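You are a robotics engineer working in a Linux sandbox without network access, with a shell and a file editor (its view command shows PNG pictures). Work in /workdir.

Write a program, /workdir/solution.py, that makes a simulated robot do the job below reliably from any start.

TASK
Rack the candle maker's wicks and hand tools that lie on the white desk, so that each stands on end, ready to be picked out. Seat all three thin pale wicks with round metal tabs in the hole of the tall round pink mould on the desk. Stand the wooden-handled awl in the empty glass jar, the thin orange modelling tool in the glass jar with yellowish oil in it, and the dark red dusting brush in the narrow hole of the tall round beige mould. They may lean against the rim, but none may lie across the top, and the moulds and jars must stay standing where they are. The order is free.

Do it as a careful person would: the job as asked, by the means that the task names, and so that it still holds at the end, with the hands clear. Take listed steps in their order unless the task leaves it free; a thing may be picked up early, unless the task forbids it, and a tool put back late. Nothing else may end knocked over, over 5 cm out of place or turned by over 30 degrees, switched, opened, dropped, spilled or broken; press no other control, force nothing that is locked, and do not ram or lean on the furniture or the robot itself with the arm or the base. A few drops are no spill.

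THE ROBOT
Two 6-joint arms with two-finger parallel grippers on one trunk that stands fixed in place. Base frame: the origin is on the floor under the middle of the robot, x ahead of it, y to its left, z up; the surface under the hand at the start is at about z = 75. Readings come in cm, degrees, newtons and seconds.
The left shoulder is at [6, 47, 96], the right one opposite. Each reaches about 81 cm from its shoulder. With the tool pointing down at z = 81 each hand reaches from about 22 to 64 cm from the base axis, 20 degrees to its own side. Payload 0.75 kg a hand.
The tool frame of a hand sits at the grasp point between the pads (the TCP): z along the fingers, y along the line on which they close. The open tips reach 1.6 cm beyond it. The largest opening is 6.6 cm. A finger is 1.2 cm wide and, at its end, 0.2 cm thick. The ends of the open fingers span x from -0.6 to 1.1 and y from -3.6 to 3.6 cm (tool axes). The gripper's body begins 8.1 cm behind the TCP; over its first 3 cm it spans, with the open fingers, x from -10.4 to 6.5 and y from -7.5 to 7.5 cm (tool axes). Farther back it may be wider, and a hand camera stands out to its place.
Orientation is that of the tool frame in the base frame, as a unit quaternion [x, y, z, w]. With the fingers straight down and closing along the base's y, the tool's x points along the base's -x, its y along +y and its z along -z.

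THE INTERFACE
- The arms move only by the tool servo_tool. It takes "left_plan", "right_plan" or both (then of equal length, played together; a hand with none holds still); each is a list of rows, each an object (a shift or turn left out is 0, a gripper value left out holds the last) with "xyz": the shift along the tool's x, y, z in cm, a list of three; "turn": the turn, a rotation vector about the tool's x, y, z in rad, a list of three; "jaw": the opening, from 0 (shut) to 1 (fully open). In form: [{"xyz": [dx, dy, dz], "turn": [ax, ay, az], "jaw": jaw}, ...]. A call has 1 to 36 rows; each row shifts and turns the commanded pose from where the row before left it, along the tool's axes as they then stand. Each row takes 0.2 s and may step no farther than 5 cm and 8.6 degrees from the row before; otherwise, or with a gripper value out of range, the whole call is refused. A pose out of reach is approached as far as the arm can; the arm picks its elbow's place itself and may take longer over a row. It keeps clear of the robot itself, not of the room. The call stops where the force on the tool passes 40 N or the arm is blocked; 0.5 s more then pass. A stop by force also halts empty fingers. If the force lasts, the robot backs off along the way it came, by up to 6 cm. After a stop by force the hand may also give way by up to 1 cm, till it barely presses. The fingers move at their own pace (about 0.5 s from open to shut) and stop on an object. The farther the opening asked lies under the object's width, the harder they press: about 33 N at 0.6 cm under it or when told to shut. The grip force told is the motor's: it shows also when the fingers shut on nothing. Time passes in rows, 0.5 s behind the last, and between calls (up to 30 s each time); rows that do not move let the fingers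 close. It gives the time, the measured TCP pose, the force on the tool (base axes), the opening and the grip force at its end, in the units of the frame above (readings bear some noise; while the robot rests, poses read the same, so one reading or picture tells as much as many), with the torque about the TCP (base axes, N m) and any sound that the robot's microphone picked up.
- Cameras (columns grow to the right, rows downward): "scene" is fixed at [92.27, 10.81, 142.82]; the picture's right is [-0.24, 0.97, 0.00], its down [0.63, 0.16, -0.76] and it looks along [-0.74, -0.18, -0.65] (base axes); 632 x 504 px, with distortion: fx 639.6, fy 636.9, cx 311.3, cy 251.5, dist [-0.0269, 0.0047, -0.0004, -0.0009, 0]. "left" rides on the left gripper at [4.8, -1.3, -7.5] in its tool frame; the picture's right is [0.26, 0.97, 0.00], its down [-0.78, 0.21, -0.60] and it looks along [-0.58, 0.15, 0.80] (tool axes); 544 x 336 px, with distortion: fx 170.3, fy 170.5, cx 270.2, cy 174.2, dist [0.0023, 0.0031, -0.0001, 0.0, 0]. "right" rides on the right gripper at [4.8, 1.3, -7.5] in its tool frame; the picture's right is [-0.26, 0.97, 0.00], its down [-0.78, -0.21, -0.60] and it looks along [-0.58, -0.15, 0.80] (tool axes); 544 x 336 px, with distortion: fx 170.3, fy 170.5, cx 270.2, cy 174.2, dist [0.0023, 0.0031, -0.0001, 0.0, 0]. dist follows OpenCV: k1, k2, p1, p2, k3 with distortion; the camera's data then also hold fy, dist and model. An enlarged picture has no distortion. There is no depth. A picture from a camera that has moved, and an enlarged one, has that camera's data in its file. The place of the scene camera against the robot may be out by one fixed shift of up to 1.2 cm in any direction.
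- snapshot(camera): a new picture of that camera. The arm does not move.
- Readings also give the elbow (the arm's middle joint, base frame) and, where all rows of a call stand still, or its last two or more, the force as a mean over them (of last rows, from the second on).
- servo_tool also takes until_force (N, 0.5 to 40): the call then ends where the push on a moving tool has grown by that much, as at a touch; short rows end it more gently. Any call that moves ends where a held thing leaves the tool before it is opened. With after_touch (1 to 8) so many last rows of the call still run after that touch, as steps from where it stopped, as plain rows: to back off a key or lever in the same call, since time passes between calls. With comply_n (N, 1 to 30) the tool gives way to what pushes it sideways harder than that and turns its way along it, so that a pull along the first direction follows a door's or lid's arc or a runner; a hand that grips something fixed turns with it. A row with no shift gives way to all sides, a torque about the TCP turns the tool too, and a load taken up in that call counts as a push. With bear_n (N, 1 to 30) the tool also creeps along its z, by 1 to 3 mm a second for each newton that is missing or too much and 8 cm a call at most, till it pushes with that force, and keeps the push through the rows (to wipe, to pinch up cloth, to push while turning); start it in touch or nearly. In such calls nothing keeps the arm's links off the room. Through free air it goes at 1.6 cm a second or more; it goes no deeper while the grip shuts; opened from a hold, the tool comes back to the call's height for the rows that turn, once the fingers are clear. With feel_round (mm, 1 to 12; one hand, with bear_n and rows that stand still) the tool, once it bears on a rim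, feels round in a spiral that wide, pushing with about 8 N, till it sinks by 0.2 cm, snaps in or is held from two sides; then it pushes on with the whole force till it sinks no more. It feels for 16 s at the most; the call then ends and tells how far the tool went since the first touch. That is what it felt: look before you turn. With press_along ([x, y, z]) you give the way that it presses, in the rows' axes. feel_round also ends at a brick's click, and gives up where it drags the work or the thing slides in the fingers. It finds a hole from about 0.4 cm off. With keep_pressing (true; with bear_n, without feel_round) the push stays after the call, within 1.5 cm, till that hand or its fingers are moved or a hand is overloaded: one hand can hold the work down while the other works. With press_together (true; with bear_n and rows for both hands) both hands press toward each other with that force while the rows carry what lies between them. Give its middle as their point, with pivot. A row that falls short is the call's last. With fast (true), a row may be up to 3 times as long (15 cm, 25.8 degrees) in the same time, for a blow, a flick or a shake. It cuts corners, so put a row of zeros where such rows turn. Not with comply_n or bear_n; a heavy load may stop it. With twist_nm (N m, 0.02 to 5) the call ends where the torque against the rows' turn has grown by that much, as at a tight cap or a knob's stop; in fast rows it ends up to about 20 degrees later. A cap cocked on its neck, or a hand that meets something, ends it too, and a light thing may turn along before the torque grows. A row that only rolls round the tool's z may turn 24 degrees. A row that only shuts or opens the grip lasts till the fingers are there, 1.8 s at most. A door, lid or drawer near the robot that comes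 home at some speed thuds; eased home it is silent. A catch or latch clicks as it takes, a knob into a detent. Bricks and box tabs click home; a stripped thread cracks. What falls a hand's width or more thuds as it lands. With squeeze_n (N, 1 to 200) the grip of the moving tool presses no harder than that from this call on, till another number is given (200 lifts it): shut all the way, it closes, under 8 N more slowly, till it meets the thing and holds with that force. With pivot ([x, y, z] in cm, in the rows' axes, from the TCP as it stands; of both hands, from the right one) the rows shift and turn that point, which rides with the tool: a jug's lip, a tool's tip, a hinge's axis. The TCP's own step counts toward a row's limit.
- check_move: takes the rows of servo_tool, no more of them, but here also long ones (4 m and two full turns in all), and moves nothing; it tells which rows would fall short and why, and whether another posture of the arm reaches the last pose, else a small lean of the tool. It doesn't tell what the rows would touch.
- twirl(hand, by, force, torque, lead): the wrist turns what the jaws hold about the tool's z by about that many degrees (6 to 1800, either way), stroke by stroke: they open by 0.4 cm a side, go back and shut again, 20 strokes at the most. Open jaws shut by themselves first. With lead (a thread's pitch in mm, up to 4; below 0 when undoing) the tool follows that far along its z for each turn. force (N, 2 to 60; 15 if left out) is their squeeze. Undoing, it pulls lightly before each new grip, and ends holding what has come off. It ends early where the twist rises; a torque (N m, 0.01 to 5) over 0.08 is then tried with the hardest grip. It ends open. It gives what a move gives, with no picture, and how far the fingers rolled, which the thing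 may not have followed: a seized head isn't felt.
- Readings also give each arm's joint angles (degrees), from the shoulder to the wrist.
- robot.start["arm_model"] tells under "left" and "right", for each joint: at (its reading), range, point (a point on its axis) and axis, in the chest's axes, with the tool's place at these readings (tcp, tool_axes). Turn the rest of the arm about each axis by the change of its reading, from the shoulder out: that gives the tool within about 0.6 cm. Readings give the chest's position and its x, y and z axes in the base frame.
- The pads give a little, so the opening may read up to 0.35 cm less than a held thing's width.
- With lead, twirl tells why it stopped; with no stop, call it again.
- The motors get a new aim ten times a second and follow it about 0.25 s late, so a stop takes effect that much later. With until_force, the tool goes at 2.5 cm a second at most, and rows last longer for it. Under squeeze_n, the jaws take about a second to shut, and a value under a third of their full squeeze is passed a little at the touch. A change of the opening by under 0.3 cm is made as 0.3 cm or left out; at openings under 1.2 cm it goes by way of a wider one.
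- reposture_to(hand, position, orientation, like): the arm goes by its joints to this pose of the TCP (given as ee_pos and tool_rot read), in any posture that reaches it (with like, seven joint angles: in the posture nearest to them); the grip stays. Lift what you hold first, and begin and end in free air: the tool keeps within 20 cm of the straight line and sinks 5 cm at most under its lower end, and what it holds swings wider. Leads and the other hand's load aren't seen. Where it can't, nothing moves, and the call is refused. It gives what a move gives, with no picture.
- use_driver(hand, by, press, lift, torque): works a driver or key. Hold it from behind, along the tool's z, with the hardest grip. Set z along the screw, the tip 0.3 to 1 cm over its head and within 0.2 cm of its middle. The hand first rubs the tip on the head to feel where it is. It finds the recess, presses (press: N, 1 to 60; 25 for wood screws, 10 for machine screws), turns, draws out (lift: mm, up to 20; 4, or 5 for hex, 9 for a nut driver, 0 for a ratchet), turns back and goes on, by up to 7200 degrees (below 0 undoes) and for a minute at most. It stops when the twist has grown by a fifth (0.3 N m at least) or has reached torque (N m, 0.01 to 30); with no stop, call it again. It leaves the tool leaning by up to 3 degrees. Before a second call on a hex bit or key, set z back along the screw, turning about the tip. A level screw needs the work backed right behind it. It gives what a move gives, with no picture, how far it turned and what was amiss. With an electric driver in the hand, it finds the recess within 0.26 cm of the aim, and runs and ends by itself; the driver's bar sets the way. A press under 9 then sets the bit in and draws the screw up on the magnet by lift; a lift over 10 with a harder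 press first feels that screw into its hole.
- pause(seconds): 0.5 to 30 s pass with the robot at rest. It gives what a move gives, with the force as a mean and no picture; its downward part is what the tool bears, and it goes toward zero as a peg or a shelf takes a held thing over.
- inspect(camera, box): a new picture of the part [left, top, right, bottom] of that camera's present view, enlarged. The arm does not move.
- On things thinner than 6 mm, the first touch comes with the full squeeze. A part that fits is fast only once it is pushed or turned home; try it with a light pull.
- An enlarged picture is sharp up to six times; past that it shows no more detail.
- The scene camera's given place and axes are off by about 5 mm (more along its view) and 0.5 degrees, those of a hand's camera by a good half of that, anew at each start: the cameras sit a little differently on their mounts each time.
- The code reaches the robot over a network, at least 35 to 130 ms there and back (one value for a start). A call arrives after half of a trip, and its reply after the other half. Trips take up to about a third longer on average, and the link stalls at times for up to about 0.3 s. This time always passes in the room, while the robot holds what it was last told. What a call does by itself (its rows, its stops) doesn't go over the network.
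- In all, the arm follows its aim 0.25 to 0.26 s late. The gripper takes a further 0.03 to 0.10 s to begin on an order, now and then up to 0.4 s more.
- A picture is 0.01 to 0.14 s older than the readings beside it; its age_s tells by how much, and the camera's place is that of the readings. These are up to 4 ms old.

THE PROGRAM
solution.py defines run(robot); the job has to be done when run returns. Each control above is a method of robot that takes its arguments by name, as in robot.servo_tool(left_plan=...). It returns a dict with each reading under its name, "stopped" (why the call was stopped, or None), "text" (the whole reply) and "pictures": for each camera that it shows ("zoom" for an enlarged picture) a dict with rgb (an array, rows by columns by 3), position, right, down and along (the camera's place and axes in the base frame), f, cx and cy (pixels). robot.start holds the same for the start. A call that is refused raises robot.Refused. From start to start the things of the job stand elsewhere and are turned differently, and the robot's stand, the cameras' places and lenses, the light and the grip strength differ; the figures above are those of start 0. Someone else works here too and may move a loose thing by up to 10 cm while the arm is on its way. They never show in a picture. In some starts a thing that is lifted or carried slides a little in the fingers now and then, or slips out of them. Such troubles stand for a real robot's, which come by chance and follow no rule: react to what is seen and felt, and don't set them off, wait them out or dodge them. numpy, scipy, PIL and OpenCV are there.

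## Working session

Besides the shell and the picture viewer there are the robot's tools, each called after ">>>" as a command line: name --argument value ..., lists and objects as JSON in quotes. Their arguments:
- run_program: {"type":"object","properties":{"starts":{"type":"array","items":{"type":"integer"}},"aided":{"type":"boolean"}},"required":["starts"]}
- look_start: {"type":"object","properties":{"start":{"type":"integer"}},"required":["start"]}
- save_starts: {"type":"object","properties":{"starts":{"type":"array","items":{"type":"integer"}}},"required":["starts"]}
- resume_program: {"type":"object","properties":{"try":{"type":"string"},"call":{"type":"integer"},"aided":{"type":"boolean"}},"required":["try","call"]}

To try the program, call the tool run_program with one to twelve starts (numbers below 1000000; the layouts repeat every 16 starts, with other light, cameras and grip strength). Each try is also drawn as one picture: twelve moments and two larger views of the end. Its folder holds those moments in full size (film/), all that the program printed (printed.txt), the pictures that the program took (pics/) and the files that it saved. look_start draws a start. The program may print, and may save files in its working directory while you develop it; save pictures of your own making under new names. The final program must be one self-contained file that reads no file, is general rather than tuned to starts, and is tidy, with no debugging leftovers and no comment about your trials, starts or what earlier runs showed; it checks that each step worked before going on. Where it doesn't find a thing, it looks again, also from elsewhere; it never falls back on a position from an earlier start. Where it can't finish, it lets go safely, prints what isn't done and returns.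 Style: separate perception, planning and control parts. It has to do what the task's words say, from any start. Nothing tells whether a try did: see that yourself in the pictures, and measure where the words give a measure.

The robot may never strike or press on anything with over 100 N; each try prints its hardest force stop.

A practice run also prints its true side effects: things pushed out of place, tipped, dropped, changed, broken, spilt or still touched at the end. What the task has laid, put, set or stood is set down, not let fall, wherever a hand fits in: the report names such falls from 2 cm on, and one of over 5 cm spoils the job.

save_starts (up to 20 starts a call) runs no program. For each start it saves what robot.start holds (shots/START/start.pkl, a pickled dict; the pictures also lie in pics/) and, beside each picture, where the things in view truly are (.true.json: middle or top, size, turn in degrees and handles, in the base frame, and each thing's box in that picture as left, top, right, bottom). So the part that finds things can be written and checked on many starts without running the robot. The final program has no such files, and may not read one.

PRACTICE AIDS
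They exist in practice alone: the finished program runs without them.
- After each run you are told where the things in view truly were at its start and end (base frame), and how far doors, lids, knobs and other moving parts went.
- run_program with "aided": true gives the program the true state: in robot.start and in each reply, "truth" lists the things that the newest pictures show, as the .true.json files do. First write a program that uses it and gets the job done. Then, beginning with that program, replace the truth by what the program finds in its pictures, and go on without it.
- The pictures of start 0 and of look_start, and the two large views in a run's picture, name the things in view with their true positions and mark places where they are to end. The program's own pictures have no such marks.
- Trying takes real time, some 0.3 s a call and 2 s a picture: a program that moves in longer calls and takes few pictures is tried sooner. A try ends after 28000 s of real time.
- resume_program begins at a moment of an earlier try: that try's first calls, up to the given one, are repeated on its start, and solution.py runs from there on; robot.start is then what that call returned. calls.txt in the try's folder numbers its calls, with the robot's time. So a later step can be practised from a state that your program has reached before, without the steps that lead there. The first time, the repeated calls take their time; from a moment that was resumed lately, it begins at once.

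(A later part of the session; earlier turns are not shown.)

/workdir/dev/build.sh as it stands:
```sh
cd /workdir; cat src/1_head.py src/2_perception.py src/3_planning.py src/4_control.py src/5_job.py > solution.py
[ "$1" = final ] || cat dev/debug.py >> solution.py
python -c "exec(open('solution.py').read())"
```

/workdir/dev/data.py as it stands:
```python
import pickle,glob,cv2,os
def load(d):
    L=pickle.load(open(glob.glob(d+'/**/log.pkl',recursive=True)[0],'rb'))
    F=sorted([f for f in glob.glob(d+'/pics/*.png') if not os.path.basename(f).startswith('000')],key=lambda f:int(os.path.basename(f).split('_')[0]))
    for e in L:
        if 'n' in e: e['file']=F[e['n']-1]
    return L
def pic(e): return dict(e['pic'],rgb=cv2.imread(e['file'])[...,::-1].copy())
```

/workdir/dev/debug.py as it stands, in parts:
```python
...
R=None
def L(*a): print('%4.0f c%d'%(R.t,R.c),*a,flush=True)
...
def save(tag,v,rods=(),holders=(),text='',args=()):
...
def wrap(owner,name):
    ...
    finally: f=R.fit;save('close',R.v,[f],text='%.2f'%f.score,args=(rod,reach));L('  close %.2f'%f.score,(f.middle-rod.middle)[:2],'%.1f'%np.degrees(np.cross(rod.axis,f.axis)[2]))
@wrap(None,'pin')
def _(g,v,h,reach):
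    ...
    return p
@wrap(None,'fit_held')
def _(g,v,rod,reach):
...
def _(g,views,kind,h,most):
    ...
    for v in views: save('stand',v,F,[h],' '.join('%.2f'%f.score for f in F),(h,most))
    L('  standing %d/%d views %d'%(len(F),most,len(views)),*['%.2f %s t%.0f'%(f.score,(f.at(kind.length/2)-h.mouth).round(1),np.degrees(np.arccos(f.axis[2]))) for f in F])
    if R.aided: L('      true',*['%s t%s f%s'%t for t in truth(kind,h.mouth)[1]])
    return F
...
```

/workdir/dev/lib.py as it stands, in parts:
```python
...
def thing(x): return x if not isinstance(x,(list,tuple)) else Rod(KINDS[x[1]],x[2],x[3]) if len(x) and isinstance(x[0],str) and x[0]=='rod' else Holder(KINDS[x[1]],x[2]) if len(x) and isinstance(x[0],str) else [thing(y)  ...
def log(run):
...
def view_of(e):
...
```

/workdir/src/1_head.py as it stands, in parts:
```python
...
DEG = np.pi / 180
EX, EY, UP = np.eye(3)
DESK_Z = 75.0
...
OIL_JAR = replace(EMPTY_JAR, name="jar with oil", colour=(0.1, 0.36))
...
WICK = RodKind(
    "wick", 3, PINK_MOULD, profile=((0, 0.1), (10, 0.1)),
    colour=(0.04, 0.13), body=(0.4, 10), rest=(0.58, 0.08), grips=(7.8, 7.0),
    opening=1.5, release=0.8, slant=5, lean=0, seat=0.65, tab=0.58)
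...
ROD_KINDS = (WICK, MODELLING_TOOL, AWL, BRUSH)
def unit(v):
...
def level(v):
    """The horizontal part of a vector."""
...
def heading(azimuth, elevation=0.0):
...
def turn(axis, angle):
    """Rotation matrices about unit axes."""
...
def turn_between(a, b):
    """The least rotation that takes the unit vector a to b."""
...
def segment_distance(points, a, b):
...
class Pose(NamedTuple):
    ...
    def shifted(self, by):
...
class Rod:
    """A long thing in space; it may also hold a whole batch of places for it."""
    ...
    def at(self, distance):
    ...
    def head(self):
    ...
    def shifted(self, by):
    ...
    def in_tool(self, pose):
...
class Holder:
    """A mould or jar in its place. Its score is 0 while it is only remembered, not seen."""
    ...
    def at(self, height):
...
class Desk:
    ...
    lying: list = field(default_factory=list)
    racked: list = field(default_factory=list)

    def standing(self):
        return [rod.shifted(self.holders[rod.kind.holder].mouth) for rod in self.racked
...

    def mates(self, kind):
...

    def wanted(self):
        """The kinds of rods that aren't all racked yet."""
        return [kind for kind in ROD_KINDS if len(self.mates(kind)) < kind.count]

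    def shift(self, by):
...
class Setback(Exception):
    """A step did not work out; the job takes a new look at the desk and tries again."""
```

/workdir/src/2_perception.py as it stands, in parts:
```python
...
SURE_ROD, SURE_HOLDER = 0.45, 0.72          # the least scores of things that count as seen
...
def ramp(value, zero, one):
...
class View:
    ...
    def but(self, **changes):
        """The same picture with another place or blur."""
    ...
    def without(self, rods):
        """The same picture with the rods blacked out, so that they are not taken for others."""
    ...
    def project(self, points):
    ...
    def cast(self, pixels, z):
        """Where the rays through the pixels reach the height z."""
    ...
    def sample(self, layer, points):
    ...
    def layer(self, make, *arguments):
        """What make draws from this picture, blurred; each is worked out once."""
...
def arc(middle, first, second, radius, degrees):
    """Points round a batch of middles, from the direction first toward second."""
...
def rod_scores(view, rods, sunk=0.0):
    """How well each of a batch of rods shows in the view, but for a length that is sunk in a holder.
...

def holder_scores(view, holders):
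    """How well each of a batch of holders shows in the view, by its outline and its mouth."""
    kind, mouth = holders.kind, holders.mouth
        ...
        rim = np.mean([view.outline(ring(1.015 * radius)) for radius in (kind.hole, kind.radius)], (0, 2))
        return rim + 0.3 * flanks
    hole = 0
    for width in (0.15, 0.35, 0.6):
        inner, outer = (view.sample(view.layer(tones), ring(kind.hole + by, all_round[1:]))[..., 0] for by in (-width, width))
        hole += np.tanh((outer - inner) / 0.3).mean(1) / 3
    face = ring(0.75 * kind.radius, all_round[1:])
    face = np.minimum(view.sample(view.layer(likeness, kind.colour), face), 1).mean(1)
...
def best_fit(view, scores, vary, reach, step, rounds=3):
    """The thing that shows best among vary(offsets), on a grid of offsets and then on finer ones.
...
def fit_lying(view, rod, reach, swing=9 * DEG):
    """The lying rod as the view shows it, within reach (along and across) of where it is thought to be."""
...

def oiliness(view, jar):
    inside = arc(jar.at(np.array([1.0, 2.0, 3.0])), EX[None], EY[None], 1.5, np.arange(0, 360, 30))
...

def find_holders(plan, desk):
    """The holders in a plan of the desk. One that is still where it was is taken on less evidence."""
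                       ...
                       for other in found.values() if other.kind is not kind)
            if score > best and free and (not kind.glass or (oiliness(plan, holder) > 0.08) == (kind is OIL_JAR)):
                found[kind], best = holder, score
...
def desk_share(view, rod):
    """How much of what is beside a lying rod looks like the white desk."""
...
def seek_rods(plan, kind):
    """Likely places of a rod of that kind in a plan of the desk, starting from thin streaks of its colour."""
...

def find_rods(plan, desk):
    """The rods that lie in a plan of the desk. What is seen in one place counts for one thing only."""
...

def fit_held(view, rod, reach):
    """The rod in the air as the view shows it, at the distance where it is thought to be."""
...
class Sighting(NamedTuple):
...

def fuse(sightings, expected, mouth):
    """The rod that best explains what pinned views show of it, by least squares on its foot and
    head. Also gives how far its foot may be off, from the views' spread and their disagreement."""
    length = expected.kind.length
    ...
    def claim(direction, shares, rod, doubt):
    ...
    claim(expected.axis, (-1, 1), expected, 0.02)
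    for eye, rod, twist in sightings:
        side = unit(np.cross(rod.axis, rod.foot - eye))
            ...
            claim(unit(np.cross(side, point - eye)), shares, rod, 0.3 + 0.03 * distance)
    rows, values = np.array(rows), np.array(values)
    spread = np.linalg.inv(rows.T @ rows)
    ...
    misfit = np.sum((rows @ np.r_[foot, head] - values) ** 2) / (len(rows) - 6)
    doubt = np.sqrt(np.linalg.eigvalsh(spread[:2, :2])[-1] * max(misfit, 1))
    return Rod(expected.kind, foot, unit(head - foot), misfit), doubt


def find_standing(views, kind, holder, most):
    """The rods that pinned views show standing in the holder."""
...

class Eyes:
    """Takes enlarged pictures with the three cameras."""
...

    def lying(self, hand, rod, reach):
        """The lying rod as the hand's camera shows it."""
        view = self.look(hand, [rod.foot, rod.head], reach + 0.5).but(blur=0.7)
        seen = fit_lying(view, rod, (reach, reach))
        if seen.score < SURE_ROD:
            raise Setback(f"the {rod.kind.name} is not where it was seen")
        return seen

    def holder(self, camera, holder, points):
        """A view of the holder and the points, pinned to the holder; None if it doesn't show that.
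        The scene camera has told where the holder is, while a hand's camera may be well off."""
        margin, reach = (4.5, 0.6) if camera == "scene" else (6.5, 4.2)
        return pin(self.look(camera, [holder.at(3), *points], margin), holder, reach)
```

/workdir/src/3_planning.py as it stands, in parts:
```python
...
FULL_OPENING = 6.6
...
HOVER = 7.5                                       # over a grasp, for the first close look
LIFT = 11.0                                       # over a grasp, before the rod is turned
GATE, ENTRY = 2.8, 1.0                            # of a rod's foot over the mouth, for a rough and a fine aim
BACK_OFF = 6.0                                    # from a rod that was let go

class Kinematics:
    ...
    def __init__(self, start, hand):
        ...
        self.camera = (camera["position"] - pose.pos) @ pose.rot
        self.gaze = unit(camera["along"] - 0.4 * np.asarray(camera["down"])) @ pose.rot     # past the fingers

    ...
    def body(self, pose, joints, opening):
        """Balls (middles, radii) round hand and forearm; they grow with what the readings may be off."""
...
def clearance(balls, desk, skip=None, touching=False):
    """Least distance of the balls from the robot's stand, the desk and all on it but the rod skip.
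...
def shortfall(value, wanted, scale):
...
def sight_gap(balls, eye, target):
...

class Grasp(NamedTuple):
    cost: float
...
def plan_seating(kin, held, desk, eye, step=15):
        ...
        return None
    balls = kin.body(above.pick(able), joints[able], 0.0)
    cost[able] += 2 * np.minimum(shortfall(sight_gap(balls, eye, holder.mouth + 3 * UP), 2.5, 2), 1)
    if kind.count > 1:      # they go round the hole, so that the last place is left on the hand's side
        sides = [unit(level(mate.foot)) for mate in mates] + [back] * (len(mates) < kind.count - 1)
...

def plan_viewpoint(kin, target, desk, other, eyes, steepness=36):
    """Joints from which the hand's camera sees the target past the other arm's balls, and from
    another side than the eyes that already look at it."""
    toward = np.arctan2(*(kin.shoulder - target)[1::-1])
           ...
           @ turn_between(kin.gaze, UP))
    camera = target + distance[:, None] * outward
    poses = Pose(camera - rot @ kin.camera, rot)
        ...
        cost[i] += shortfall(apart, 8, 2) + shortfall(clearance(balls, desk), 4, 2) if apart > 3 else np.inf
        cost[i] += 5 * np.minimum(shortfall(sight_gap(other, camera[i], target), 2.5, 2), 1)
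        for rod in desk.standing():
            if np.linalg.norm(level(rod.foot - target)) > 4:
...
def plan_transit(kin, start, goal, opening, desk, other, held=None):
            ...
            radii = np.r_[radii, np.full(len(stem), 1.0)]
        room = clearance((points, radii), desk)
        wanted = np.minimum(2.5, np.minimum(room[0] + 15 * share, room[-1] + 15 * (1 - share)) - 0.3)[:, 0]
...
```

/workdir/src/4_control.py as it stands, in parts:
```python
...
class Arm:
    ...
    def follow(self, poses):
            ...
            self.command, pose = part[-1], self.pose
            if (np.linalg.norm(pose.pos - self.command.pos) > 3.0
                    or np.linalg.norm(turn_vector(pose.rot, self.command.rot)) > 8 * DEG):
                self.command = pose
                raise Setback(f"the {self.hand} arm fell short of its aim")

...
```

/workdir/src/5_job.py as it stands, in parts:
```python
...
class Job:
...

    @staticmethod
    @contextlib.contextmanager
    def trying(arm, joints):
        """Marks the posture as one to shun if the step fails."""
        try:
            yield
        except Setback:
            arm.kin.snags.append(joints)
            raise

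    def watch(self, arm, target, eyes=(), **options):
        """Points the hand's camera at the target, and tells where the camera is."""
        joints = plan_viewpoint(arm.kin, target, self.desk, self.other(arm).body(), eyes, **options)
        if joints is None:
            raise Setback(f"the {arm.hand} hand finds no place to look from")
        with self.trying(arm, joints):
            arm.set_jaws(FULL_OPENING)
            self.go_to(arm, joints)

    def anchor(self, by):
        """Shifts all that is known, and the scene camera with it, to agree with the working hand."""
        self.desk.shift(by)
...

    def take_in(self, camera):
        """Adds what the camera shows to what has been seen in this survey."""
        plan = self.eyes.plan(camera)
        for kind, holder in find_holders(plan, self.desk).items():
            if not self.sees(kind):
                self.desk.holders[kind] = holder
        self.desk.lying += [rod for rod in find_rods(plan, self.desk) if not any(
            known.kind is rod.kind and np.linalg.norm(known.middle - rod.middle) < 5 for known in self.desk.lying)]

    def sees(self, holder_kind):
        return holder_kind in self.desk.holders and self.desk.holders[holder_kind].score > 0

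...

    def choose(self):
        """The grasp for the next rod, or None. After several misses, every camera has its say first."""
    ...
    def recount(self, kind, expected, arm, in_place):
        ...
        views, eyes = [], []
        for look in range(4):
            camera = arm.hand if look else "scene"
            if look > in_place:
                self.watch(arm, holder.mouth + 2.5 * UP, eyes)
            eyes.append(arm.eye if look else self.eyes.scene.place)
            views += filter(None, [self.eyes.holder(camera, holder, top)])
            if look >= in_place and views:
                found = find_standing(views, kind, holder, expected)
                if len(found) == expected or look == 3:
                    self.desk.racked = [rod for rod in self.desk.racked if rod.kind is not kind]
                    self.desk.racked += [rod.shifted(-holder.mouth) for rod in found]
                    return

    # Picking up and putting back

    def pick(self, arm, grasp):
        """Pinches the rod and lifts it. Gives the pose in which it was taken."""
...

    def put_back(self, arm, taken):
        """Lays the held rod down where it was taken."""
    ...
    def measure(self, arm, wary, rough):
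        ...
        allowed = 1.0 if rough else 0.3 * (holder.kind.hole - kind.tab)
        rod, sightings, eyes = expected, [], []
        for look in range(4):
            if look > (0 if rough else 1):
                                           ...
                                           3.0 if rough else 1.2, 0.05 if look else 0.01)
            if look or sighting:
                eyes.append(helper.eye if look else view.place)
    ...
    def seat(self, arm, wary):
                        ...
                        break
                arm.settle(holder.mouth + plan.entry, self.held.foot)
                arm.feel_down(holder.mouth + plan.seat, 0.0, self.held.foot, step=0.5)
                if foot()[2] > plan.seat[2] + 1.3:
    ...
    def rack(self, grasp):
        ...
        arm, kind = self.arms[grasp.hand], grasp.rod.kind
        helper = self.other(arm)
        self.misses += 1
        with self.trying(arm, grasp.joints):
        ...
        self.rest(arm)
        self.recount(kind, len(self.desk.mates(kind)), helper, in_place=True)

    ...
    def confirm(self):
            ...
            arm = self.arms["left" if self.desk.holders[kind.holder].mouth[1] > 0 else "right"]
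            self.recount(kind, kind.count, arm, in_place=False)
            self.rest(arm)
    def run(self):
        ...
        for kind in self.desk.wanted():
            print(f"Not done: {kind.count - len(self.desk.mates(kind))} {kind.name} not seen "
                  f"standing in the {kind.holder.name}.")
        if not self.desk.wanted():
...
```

View /workdir/tmp/a.png

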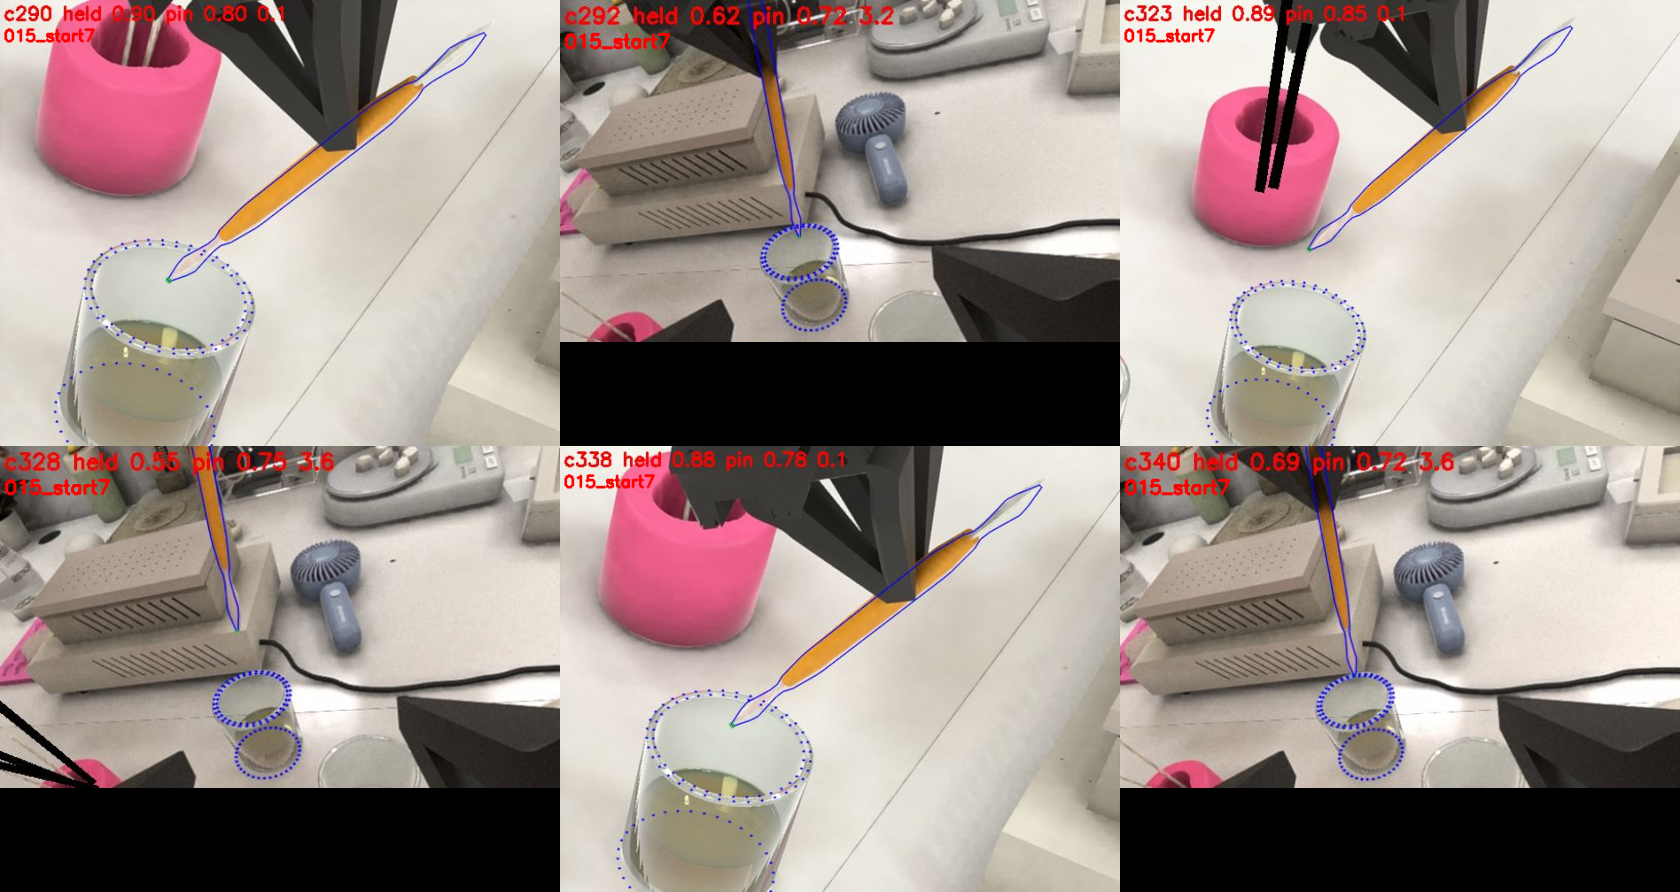

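```bash
cd /workdir && grep -c "pin 0.50 4.4" runs/015*/out.txt | grep -v ":0"; for r in runs/015*; do echo -n "${r#runs/} "; grep -o "pin [0-9.]* [0-9.]*$" $r/out.txt | awk '$3>0.45{printf "%s ",$3}' | tr ' ' '\n' | sort -rn | uniq | head -5 | tr '\n' ' '; echo; done; r=$(grep -l "pin 0.50 4.4" runs/015*/out.txt | cut -d/ -f2); python dev/see.py $r "tag in('pin','nopin') and args[1]>1 and 325<c<380" 4 480
```

```text
runs/015_start9/out.txt:2
015_start1 2.3 2.2 2.0 1.7 1.3 
015_start10 2.7 2.5 2.4 2.2 2.1 
015_start12 2.6 2.1 1.9 1.6 1.5 
015_start14 2.1 1.8 1.7 1.4 1.1 
015_start2 1.9 1.8 1.6 1.5 1.1 
015_start5 2.9 2.4 2.1 2.0 1.8 
015_start7 3.6 3.2 3.1 3.0 2.9 
015_start9 4.4 4.0 3.8 3.7 2.0 
3 (293, 1920, 3)
```

View /workdir/tmp/a.png

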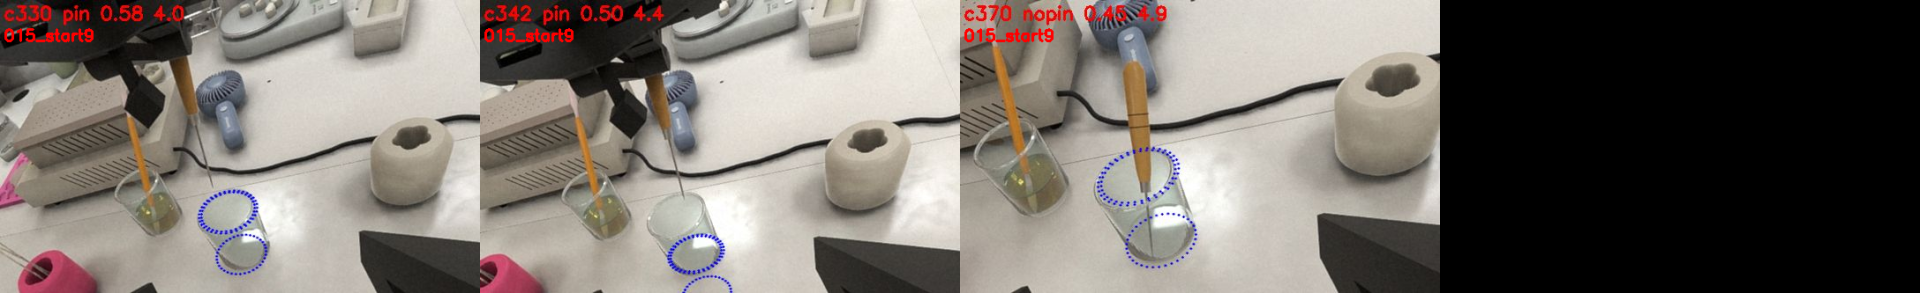

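```bash
cd /workdir && cp -r src src_bak2 && cat > dev/edit.py <<'E'
import re
def sub(f,old,new):
    p='/workdir/'+f;s=open(p).read();assert s.count(old)==1,(f,s.count(old),old[:60]);open(p,'w').write(s.replace(old,new))
def block(f,start,end,new):
    p='/workdir/'+f;s=open(p).read();assert s.count(start)==1,(f,s.count(start),start);a=s.index(start);b=s.index(end,a+len(start)) if end else len(s);open(p,'w').write(s[:a]+new+s[b:])
H,P,N,C,J,D='src/1_head.py','src/2_perception.py','src/3_planning.py','src/4_control.py','src/5_job.py','dev/debug.py'
E
python - <<'E'
exec(open('/workdir/dev/edit.py').read())
# ---- head
sub(H,'''    racked: list = field(default_factory=list)
''','''    racked: list = field(default_factory=list)
    blanks: list = field(default_factory=list)      # places where a close look found no rod
''')
sub(H,'''    def wanted(self):
        """The kinds of rods that aren't all racked yet."""
        return [kind for kind in ROD_KINDS if len(self.mates(kind)) < kind.count]
''','''    def missing(self, kind):
        return kind.count - len(self.mates(kind))

    def wanted(self):
        """The kinds of rods that aren't all racked yet."""
        return list(filter(self.missing, ROD_KINDS))
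''')
sub(H,'''and tries again."""

''','''and tries again."""


class Surprise(Setback):
    """A thing is not where it was seen, which is no fault of the way the arm came to it."""

''')
# ---- perception
sub(P,'''def holder_scores(view, holders):
    """How well each of a batch of holders shows in the view, by its outline and its mouth."""''','''def tab_scores(view, rods):
    """How well each of a batch of upright rods shows its tab, as a grey disc before its red holder."""
    kind = rods.kind
    side = unit(np.cross(rods.axis, rods.foot - view.place))

    def grey(share):
        ring = arc(rods.foot, side, np.cross(side, rods.axis), share * kind.tab, np.arange(0, 360, 15))
        return ramp(view.sample(view.layer(tones), ring)[..., 1] / kind.holder.colour[0], 0.7, 0.15).mean(1)

    return grey(0.4) * grey(0.8) * (1 - grey(1.25))


def holder_scores(view, holders):
    """How well each of a batch of holders shows in the view, by its outline and its mouth or content."""''')
sub(P,'''        return rim + 0.3 * flanks
''','''        inside = np.hstack([ring(1.5, all_round[1::3], mouth - drop * holders.axis) for drop in (4.2, 5.5)])
        oily = np.median(view.sample(view.layer(tones), inside)[..., 2], 1) > 0.08
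        return rim + 0.3 * flanks - 0.4 * (oily != (kind is OIL_JAR))
''')
sub(P,'''        inner, outer = (view.sample(view.layer(tones), ring(kind.hole + by, all_round[1:]))[..., 0] for by in (-width, width))
''','''        inner, outer = (view.sample(view.layer(tones), ring(kind.hole + by, all_round[1:]))[..., 0]
                        for by in (-width, width))
''')
block(P,'def oiliness(','def find_holders(','')
sub(P,'''            if score > best and free and (not kind.glass or (oiliness(plan, holder) > 0.08) == (kind is OIL_JAR)):''','''            if score > best and free:''')
block(P,'def find_rods(','def fit_held(','''def rod_distance(rod, foot, head):
    """How far most of the rod's body is from the line between the two points."""
    return np.median(segment_distance(rod.at(np.linspace(*rod.kind.body, 7)), foot, head))


def clearest(rods, desk, spacing):
    """Of all that was taken for lying rods the clearest: one in each place, and no more than are missing."""
    kept = []
    for rod in sorted(rods, key=lambda each: -each.score):
        if (sum(other.kind is rod.kind for other in kept) < desk.missing(rod.kind)
                and all(rod_distance(rod, other.foot, other.head) > spacing for other in kept)):
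            kept.append(rod)
    return kept


def find_rods(plan, desk):
    """The rods that lie in a plan of the desk, leaving out those that stand in the holders."""
    def in_plan(points):
        return plan.cast(plan.project(np.array(points)), DESK_Z + 0.4)

    found = []
    for rod in (rod for kind in desk.wanted() for rod in seek_rods(plan, kind)):
        rod.score -= 0.15 * sum(np.linalg.norm(rod.middle - blank) < 4 for blank in desk.blanks)
        taken = [rod_distance(rod, *in_plan([other.foot, other.head])) < 2.0 for other in desk.standing()]
        for holder in desk.holders.values():
            taken.append(segment_distance(holder.at(0), rod.foot, rod.head) < holder.kind.radius - 0.7)
            if holder.kind is rod.kind.holder and desk.mates(rod.kind):
                taken.append(segment_distance(in_plan(holder.mouth), rod.foot, rod.head) < holder.kind.hole + 0.5)
        if rod.score > SURE_ROD and desk_share(plan, rod) > 0.3 and not any(taken):
            found.append(rod)
    return clearest(found, desk, 1.0)


def sight_holder(view, holder, reach, step):
    """Where the holder seems to be to a camera that is turned against its readings. Reach and step
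    count aside, up, round the line of sight and, if given, along it."""
    sight = holder.mouth - view.place
    side = unit(np.cross(UP, sight))

    def vary(aside, up, roll, farther=0.0):
        swing = turn(up * side + aside * np.cross(side, unit(sight)) + roll * sight, 1 / np.linalg.norm(sight))
        mouth = view.place + swing @ sight + farther * (swing @ unit(sight))
        return Holder(holder.kind, mouth, axis=swing @ holder.axis)

    return best_fit(view.but(blur=1.0), holder_scores, vary, reach, step, rounds=2)


def pin(view, seen, holder):
    """The view with its camera moved so that the seen holder comes to where that is thought to be.
    Whatever it shows near the holder is then right relative to it."""
    back = turn_between(seen.axis, UP)
    return view.but(place=holder.mouth + back @ (view.place - seen.mouth), matrix=view.matrix @ back.T)


''')
block(P,'def fit_held(','def fuse(','''def across_sight(view, rod):
    """Two directions square to the line of sight to the rod: across the rod and along it."""
    side = unit(np.cross(rod.axis, rod.middle - view.place))
    return side, unit(np.cross(rod.middle - view.place, side))


def fit_held(view, rod, reach):
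    """The rod in the air as the view shows it, at the distance where it is thought to be."""
    side, up = across_sight(view, rod)
    centre = np.mean(rod.kind.body)
    fine = 1.0 if rod.kind.tab else 2.0

    def vary(ahead, aside, angle, nod):
        axis = unit(rod.axis + angle * side + nod * np.cross(side, rod.axis))
        return Rod(rod.kind, rod.middle + ahead * up + aside * side - centre * axis, axis)

    return best_fit(view, rod_scores, vary, (max(reach, 2.0), reach, (5 + 3 * reach) * DEG, 6 * DEG),
                    (0.3, 0.12 * fine, 1.5 * DEG * fine, 6 * DEG))


class Sighting(NamedTuple):
    eye: np.ndarray
    rod: Rod
    marks: list             # distance from the foot, and doubts across and along the rod


def sight_rod(view, rod, reach, roll):
    """What a pinned view, whose camera may be rolled by that much, shows of a rod in the air, or
    None. If need be, it is sought farther off."""
    for wider in (1, 1.8):
        seen = fit_held(view, rod, wider * reach)
        if seen.score > SURE_ROD:
            return Sighting(view.place, seen, [(at, 0.08 + roll * (at + 2), 0.3 + 0.03 * at) for at in rod.kind.body])
    return None


def sight_tab(view, rod):
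    """What a pinned view shows of the tab of a rod that is close over its holder, or None. The
    stems are all alike, but those that stand in the holder show no tab."""
    side, up = across_sight(view, rod)
    seen = best_fit(view, tab_scores, lambda a, b: rod.shifted(a * side + b * up), (2.0, 1.6), (0.1, 0.1))
    return Sighting(view.place, seen, [(0.0, 0.12, 0.18)]) if seen.score > SURE_ROD else None


''')
block(P,'    for eye, rod, twist in sightings:','    rows, values = np.array(rows)','''    for eye, rod, marks in sightings:
        side = unit(np.cross(rod.axis, rod.foot - eye))
        for distance, across, along in marks:
            shares = (1 - distance / length, distance / length)
            claim(side, shares, rod, across)
            claim(unit(np.cross(side, rod.at(distance) - eye)), shares, rod, along)
''')
sub(P,'''    head. Also gives how far its foot may be off, from the views' spread and their disagreement."""''','''    head. Also gives how far its foot may be off: without bounds, if the views disagree."""''')
sub(P,'''    doubt = np.sqrt(np.linalg.eigvalsh(spread[:2, :2])[-1] * max(misfit, 1))
''','''    doubt = np.sqrt(np.linalg.eigvalsh(spread[:2, :2])[-1]) if misfit < 2.2 else np.inf
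''')
block(P,'def find_standing(','class Eyes','''def find_standing(views, kind, holder, known):
    """The rods that pinned views show standing in the holder. Each has to show well in one view
    at least, and any beyond the known ones in several; where the views leave it open, a known one
    keeps its place."""
    depth, hole = holder.kind.height - holder.kind.floor, holder.kind.hole

    def within(radius, x, y):
        return (x * EX + y * EY) * radius / np.maximum(np.hypot(x, y), radius)

    def vary(foot_x, foot_y, neck_x, neck_y):
        foot = within(hole - 1.5 * kind.tab, foot_x, foot_y) - depth * UP
        return Rod(kind, holder.mouth + foot, unit(within(hole + 0.2, neck_x, neck_y) - foot))

    def each_view(all_views, rods):
        return np.array([rod_scores(view, rods, depth - 0.2) for view in all_views])

    def scores(all_views, rods):
        strays = [np.linalg.norm(rods.head - holder.mouth - rod.head, axis=-1) for rod in known]
        bonus = 0.1 * ramp(np.min(strays, 0, initial=np.inf), 1.5, 0.5)
        return np.sqrt(np.maximum(each_view(all_views, rods), 0.1)).mean(0) ** 2 + bonus

    found = []
    reach = np.array([hole - 1.5 * kind.tab] * 2 + [hole] * 2)
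    while len(found) < kind.count:
        rest = [view.without(found) for view in views]
        rod = best_fit(rest, scores, vary, reach, reach / [4, 4, 11, 11], 2)
        showings = np.sum(each_view(rest, Rod(kind, rod.foot[None], rod.axis[None])) > SURE_ROD)
        if showings < (1 if len(found) < len(known) else 2):
            break
        found.append(rod)
    return found


''')
block(P,'    def lying(self',None,'''    def lying(self, hand, rod, reach):
        """The lying rod as the hand's camera shows it, or None."""
        view = self.look(hand, [rod.foot, rod.head], reach + 0.5).but(blur=0.7)
        seen = fit_lying(view, rod, (reach, reach))
        return seen if seen.score > SURE_ROD else None

    def holder(self, camera, holder, points):
        """A view of the holder and the points, pinned to the holder; None if it doesn't show that.
        The scene camera has told where the holder is, while a hand's camera has to find it first."""
        seen, roll = holder, 0.3 * DEG
        if camera != "scene":
            wide = self.look(camera, [holder.at(4)], 10.0)
            seen, roll = sight_holder(wide, holder, (6, 6, 7 * DEG), (0.17, 0.17, 3.5 * DEG)), 4 * DEG
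        points = np.r_[holder.mouth + 2 * np.array([EX, -EX, EY, -EY]), [holder.at(1.5)], points]
        view = self.look(camera, points + seen.mouth - holder.mouth, 3.0)
        seen = sight_holder(view, seen, (0.6, 0.6, roll, 2.0), (0.12, 0.12, roll / 2, 1.0))
        return pin(view, seen, holder) if seen.score > SURE_HOLDER - 0.22 else None

''')
# ---- planning
sub(N,'GATE, ENTRY = 2.8, 1.0 ','GATE, ENTRY = 2.8, 0.8 ')
sub(N,'''BACK_OFF = 6.0 ''','''SAG = 1.5                                         # of a rising arm under its commanded way
BACK_OFF = 6.0 ''')
sub(N,'0.4 * np.asarray(camera["down"])','0.33 * np.asarray(camera["down"])')
sub(N,'''class Grasp(NamedTuple):''','''def hidden_share(balls, eye, mouth):
    """How much of a holder's mouth and of the space over it the balls hide from the eye."""
    spots = mouth + np.r_[2.8 * heading(np.arange(0, 360, 72) * DEG), np.outer((0, 1.5, 3.5), UP)]
    return np.mean([ramp(sight_gap(balls, eye, spot), 1.6, 0.3) for spot in spots], 0)


class Grasp(NamedTuple):''')
sub(N,'''    balls = kin.body(above.pick(able), joints[able], 0.0)
    cost[able] += 2 * np.minimum(shortfall(sight_gap(balls, eye, holder.mouth + 3 * UP), 2.5, 2), 1)
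''','''    cost[able] += 5 * hidden_share(kin.body(above.pick(able), joints[able], 0.0), eye, holder.mouth)
''')
sub(N,'''def plan_viewpoint(kin, target, desk, other, eyes, steepness=36):
    """Joints from which the hand's camera sees the target past the other arm's balls, and from
    another side than the eyes that already look at it."""''','''def plan_viewpoint(kin, target, desk, other, eyes, steepness=36):
    """Joints from which the hand's camera sees the target and the space over it past the other
    arm's balls, from another side than the eyes that already look at it and out of their way."""''')
sub(N,'    camera = target + distance[:, None] * outward','    camera = target + 2.5 * UP + distance[:, None] * outward')
sub(N,'''        cost[i] += 5 * np.minimum(shortfall(sight_gap(other, camera[i], target), 2.5, 2), 1)
''','''        cost[i] += 8 * hidden_share((other[0], other[1] + 0.8), camera[i], target)
        cost[i] += sum(8 * hidden_share(balls, eye, target) for eye in eyes[:1])
''')
sub(N,'        room = clearance((points, radii), desk)','        room = clearance((points - SAG * UP, radii), desk)')
# ---- control
sub(C,'''            if (np.linalg.norm(pose.pos - self.command.pos) > 3.0
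                    or np.linalg.norm(turn_vector(pose.rot, self.command.rot)) > 8 * DEG):
                self.command = pose
''','''            if (np.linalg.norm(pose.pos - self.command.pos) > 5.5
                    or np.linalg.norm(turn_vector(pose.rot, self.command.rot)) > 12 * DEG):
                self.reposture(self.joints)
''')
# ---- job
block(J,'    @staticmethod\n    @contextlib','    def anchor','''    @staticmethod
    @contextlib.contextmanager
    def trying(arm, joints):
        """Marks the posture as one to shun if the step fails."""
        try:
            yield
        except Setback as setback:
            if not isinstance(setback, Surprise):
                arm.kin.snags.append(joints)
            raise

    def watch(self, arm, target, eyes=(), **options):
        """Points the hand's camera at the target."""
        joints = plan_viewpoint(arm.kin, target, self.desk, self.other(arm).body(), eyes, **options)
        if joints is None:
            raise Setback(f"the {arm.hand} hand finds no place to look from")
        with self.trying(arm, joints):
            arm.set_jaws(FULL_OPENING)
            self.go_to(arm, joints)

''')
block(J,'    def take_in','    def sees','''    def take_in(self, camera):
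        """Adds what the camera shows to what has been seen in this survey, lined up by the holders."""
        plan = self.eyes.plan(camera)
        holders = find_holders(plan, self.desk)
        offsets = [self.desk.holders[kind].mouth - holders[kind].mouth for kind in filter(self.sees, holders)]
        off = np.median([each for each in offsets if np.linalg.norm(each) < 6] or [np.zeros(3)], 0)
        self.desk.holders.update({kind: holders[kind].shifted(off) for kind in holders if not self.sees(kind)})
        rods = find_rods(plan.but(place=plan.place + off), self.desk)
        self.desk.lying = clearest(self.desk.lying + rods, self.desk, 3.5) if self.desk.lying else rods

''')
block(J,'    def choose','    # Picking up','''    def next_grasp(self):
        """The grasp for the next rod, or None, and whether a kind that was due went without one."""
        kins, best, passed_over = [arm.kin for arm in self.arms.values()], None, False
        for kind in self.desk.wanted():
            rods = [rod for rod in self.desk.lying if rod.kind is kind and self.sees(kind.holder)]
            grasp = None
            for grasp in filter(None, (plan_grasp(kins, rod, self.desk, self.eyes.scene.place) for rod in rods)):
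                if grasp.cost < FAIR_COST:
                    return grasp, passed_over
                if not best or grasp.cost < best.cost:
                    best = grasp
            passed_over |= not grasp
        return best, passed_over

    def choose(self):
        """The grasp for the next rod, or None. If a rod is amiss, or after several misses, every
        camera has its say first."""
        grasp = None
        for _ in self.survey(self.arms.values()):
            grasp, passed_over = self.next_grasp()
            if not passed_over and self.misses < 3:
                break
        return grasp

    def recount(self, kind, arm, in_place):
        """Looks what stands in the kind's holder, from more sides if it is less than expected.
        The arm's camera helps; it may be in place already."""
        holder, known = self.desk.holders[kind.holder], self.desk.mates(kind)
        top = holder.at(kind.length - 1) + 0.25 * kind.length * np.array([EX, -EX, EY, -EY])
        views, eyes = [], []
        for look in range(5):
            if look > in_place:
                self.watch(arm, holder.mouth, eyes, steepness=48)
            view = self.eyes.holder(arm.hand if look else "scene", holder, top)
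            if look or view:
                eyes.append(arm.eye if look else view.place)
            views += [view] if view else []
            if len(views) > 1:
                found = find_standing(views, kind, holder, known)
                if len(found) >= len(known) or look == 4:
                    self.desk.racked = [rod for rod in self.desk.racked if rod.kind is not kind]
                    self.desk.racked += [rod.shifted(-holder.mouth) for rod in found]
                    return

''')
block(J,'    def pick(','    def put_back','''    def hover(self, arm, grasp):
        """Brings the open hand over the rod, and gives the rod as the hand's camera shows it."""
        rod = grasp.rod
        self.go_to(arm, grasp.joints)
        arm.set_jaws(FULL_OPENING)
        for _ in range(3):
            before, rod = rod, self.eyes.lying(arm.hand, rod, 4.0)
            if not rod:
                self.desk.blanks.append(before.middle)
                break
            off = level(rod.middle - before.middle)
            self.anchor(off)
            if np.linalg.norm(off) > 2.0 + 0.5 * self.misses:
                break
            arm.move(grasp_pose(rod, grasp.style).shifted(HOVER * UP))
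            if np.linalg.norm(off) < 1.0:
                return rod
        raise (Setback if self.misses > 1 else Surprise)(f"the {grasp.rod.kind.name} is not where it was seen")

    def pick(self, arm, grasp):
        """Pinches the rod. Gives the pose in which it was taken."""
        rod = self.hover(arm, grasp)
        kind, pose = rod.kind, grasp_pose(rod, grasp.style)
        arm.set_jaws(kind.opening)
        try:
            arm.move(pose.shifted(2.2 * UP))
            arm.settle(pose.pos + 2.0 * UP, within=0.25, tries=1)
            near = self.eyes.lying(arm.hand, rod, 1.2)
            if not near:
                raise Setback(f"the {kind.name} is not seen under the fingers")
            along = unit(level(rod.axis))       # from so near, its ends may be out of sight
            rod = near.shifted(along * (along @ (rod.middle - near.middle)))
            pose = grasp_pose(rod, grasp.style)
            arm.shift(pose.pos + 0.9 * UP - arm.pose.pos, step=0.6)
            if not arm.feel_down(pose.pos, 1.8):
                raise Setback("the fingers did not meet the desk")
            taken = arm.pose
            held = rod.shifted((taken.pos[2] - pose.pos[2]) * UP).in_tool(taken)
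            arm.set_jaws(0.0, wait=1)
            if not arm.holding:
                raise Setback(f"the jaws missed the {kind.name}")
        except Setback:
            with contextlib.suppress(Setback):
                arm.set_jaws(kind.opening)
            arm.shift(HOVER * UP)
            raise
        self.held = Rod(kind, held.foot * [1, 0, 1], unit(held.axis * [1, 0, 1]))
        self.desk.lying.remove(min(self.desk.lying, key=lambda lying: np.linalg.norm(lying.middle - rod.middle)))
        return taken

''')
block(J,'        for look in range(4):\n            if look > (0 if rough','            if look or sighting','''        for look in range(4):
            if look > (0 if rough else 1):
                self.watch(helper, holder.mouth, eyes)
            points = [rod.foot] if by_tab else [rod.foot, rod.at(kind.body[1] - 2)]
            view = self.eyes.holder(helper.hand if look else "scene", holder, points)
            if wary and not look and not view:
                raise Setback(f"the {holder.kind.name} is no longer seen in its place")
            if by_tab:
                sighting = view and sight_tab(view, rod)
            else:
                sighting = view and sight_rod(view.without(self.desk.standing()), rod,
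                                              3.0 if rough else 1.2, 0.05 if look else 0.01)
''')
sub(J,'''        rod, sightings, eyes = expected, [], []
''','''        by_tab = kind.tab and not rough
        rod, sightings, eyes = expected, [], []
''')
sub(J,'''                        break
                arm.settle(holder.mouth + plan.entry''','''                        break
                else:
                    raise Setback(f"the {kind.name} does not come to rest over the hole")
                arm.settle(holder.mouth + plan.entry''')
sub(J,'self.recount(kind, len(self.desk.mates(kind)), helper, in_place=True)','self.recount(kind, helper, in_place=self.desk.missing(kind) < missing)')
sub(J,'''        helper = self.other(arm)
        self.misses += 1''','''        helper, missing = self.other(arm), self.desk.missing(kind)
        self.misses += 1''')
sub(J,'self.recount(kind, kind.count, arm, in_place=False)','self.recount(kind, arm, in_place=False)')
sub(J,'''            print(f"Not done: {kind.count - len(self.desk.mates(kind))} {kind.name} not seen "
                  f"standing in the {kind.holder.name}.")''','''            print(f"Not done: {self.desk.missing(kind)} {kind.name} not seen standing in the {kind.holder.name}.")''')
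# ---- debug
block(D,"@wrap(None,'pin')","@wrap(None,'fit_held')",'''@wrap(None,'sight_holder')
def _(g,v,h,reach,step):
    f=g(v,h,reach,step);R.seen=f
    if len(reach)==3: save('wide',pin(v,f,h),[],[h],'%.2f'%f.score,(h,))
    return f
@wrap(Eyes,'holder')
def _(g,s,cam,h,pts):
    p=g(s,cam,h,pts);f=R.seen;d=unit(f.mouth-R.v.place)
    R.pin='%s %.2f %.1f r%.0f'%(cam[0],f.score,np.linalg.norm(np.cross(d,f.mouth-h.mouth)),np.degrees(f.axis@unit(np.cross(d,UP))));R.h=h
    save('pin' if p else 'nopin',pin(R.v,f,h),[],[h],R.pin,(h,cam))
    if not p: L('  NOPIN',R.pin)
    return p
@wrap(None,'sight_tab')
def _(g,v,rod):
    x=g(v,rod);f=R.fits[-1];save('tab',v,[f],[R.h],'%.2f pin %s'%(f.score,R.pin),(rod,));L('    tab %.2f'%f.score,f.foot-rod.foot,'pin',R.pin);return x
''')
sub(D,"%(len(F),most,len(views))","%(len(F),len(most),len(views))")
E
sh dev/build.sh
```

```text
(no output)
```

```bash
cd /workdir && cat > dev/t_crop.py <<'E'
exec(open('/workdir/dev/lib.py').read())
for run in ['015_start1','015_start2','015_start5','015_start7','015_start9','015_start10','015_start12','015_start14']:
    L=[e for e in log(run) if e['tag']=='held' and e['args'][0][1]=='wick' and abs(e['args'][1]-1.2)<.01]
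    o=[]
    def sc(v,r):
        side,up=across_sight(v,r)
        return best_fit(v, tab_scores, lambda a, b: r.shifted(a * side + b * up), (2.0, 1.6), (0.1, 0.1))
    for e in L:
        v=view_of(e);r=thing(e['args'][0]);f=sc(v,r);o.append('%.2f/%.1f'%(f.score,np.linalg.norm(f.foot-r.foot)))
    n=[]
    for e in [e for e in log(run) if e['tag']=='stand' and e['args'][0][1]=='pink mould']:
        h=thing(e['args'][0]);n.append('%.2f'%sc(view_of(e),Rod(WICK,h.mouth+.8*UP,UP)).score)
    print(run,*o,'| none:',*n)
E
python dev/t_crop.py
```

```text
015_start1 0.96/0.0 0.93/0.0 0.96/0.0 0.81/0.2 0.60/0.1 0.57/0.1 | none: 0.25 0.25 0.25 0.25 0.24 0.24 0.24
015_start2 0.96/0.1 0.93/0.3 0.96/0.1 0.69/0.1 0.91/0.2 0.63/0.0 | none: 0.05 0.26 0.07 0.26 0.20 0.26
015_start5 0.95/0.1 0.89/0.1 0.93/0.1 0.59/0.0 0.62/0.3 0.71/2.0 0.28/1.9 0.10/1.3 0.29/0.4 0.25/2.2 | none: 0.06 0.25 0.23 0.26 0.22 0.25 0.22
015_start7 0.96/0.1 0.61/0.2 0.96/0.0 0.70/0.1 0.89/0.1 0.85/0.1 | none: 0.26 0.25 0.26 0.25 0.25 0.25 0.26
015_start9 0.96/0.1 0.87/0.2 0.96/0.2 0.78/0.6 0.86/0.1 0.64/0.2 | none: 0.26 0.25 0.25 0.26 0.26 0.39 0.26
015_start10 0.79/0.0 0.78/0.2 0.88/0.1 0.83/0.3 0.71/0.2 0.66/0.2 0.69/0.2 0.73/2.4 0.25/1.2 0.28/2.0 0.24/0.4 0.26/1.2 0.25/1.5 0.00/0.0 0.50/0.3 0.27/2.4 0.25/0.7 0.27/1.6 0.26/1.2 0.27/1.4 0.29/0.4 0.24/2.5 0.06/1.2 0.08/1.8 | none: 0.25 0.28 0.25 0.29 0.26 0.25 0.25
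015_start12 0.96/0.1 0.91/0.0 0.96/0.1 0.78/0.2 0.86/0.0 0.80/0.0 | none: 0.26 0.25 0.27 0.25 0.27 0.25 0.27
015_start14 0.92/0.1 0.60/0.1 0.93/0.2 0.59/0.2 0.82/0.0 0.78/0.1 | none: 0.26 0.26 0.25 0.26 0.25 0.26 0.25
```

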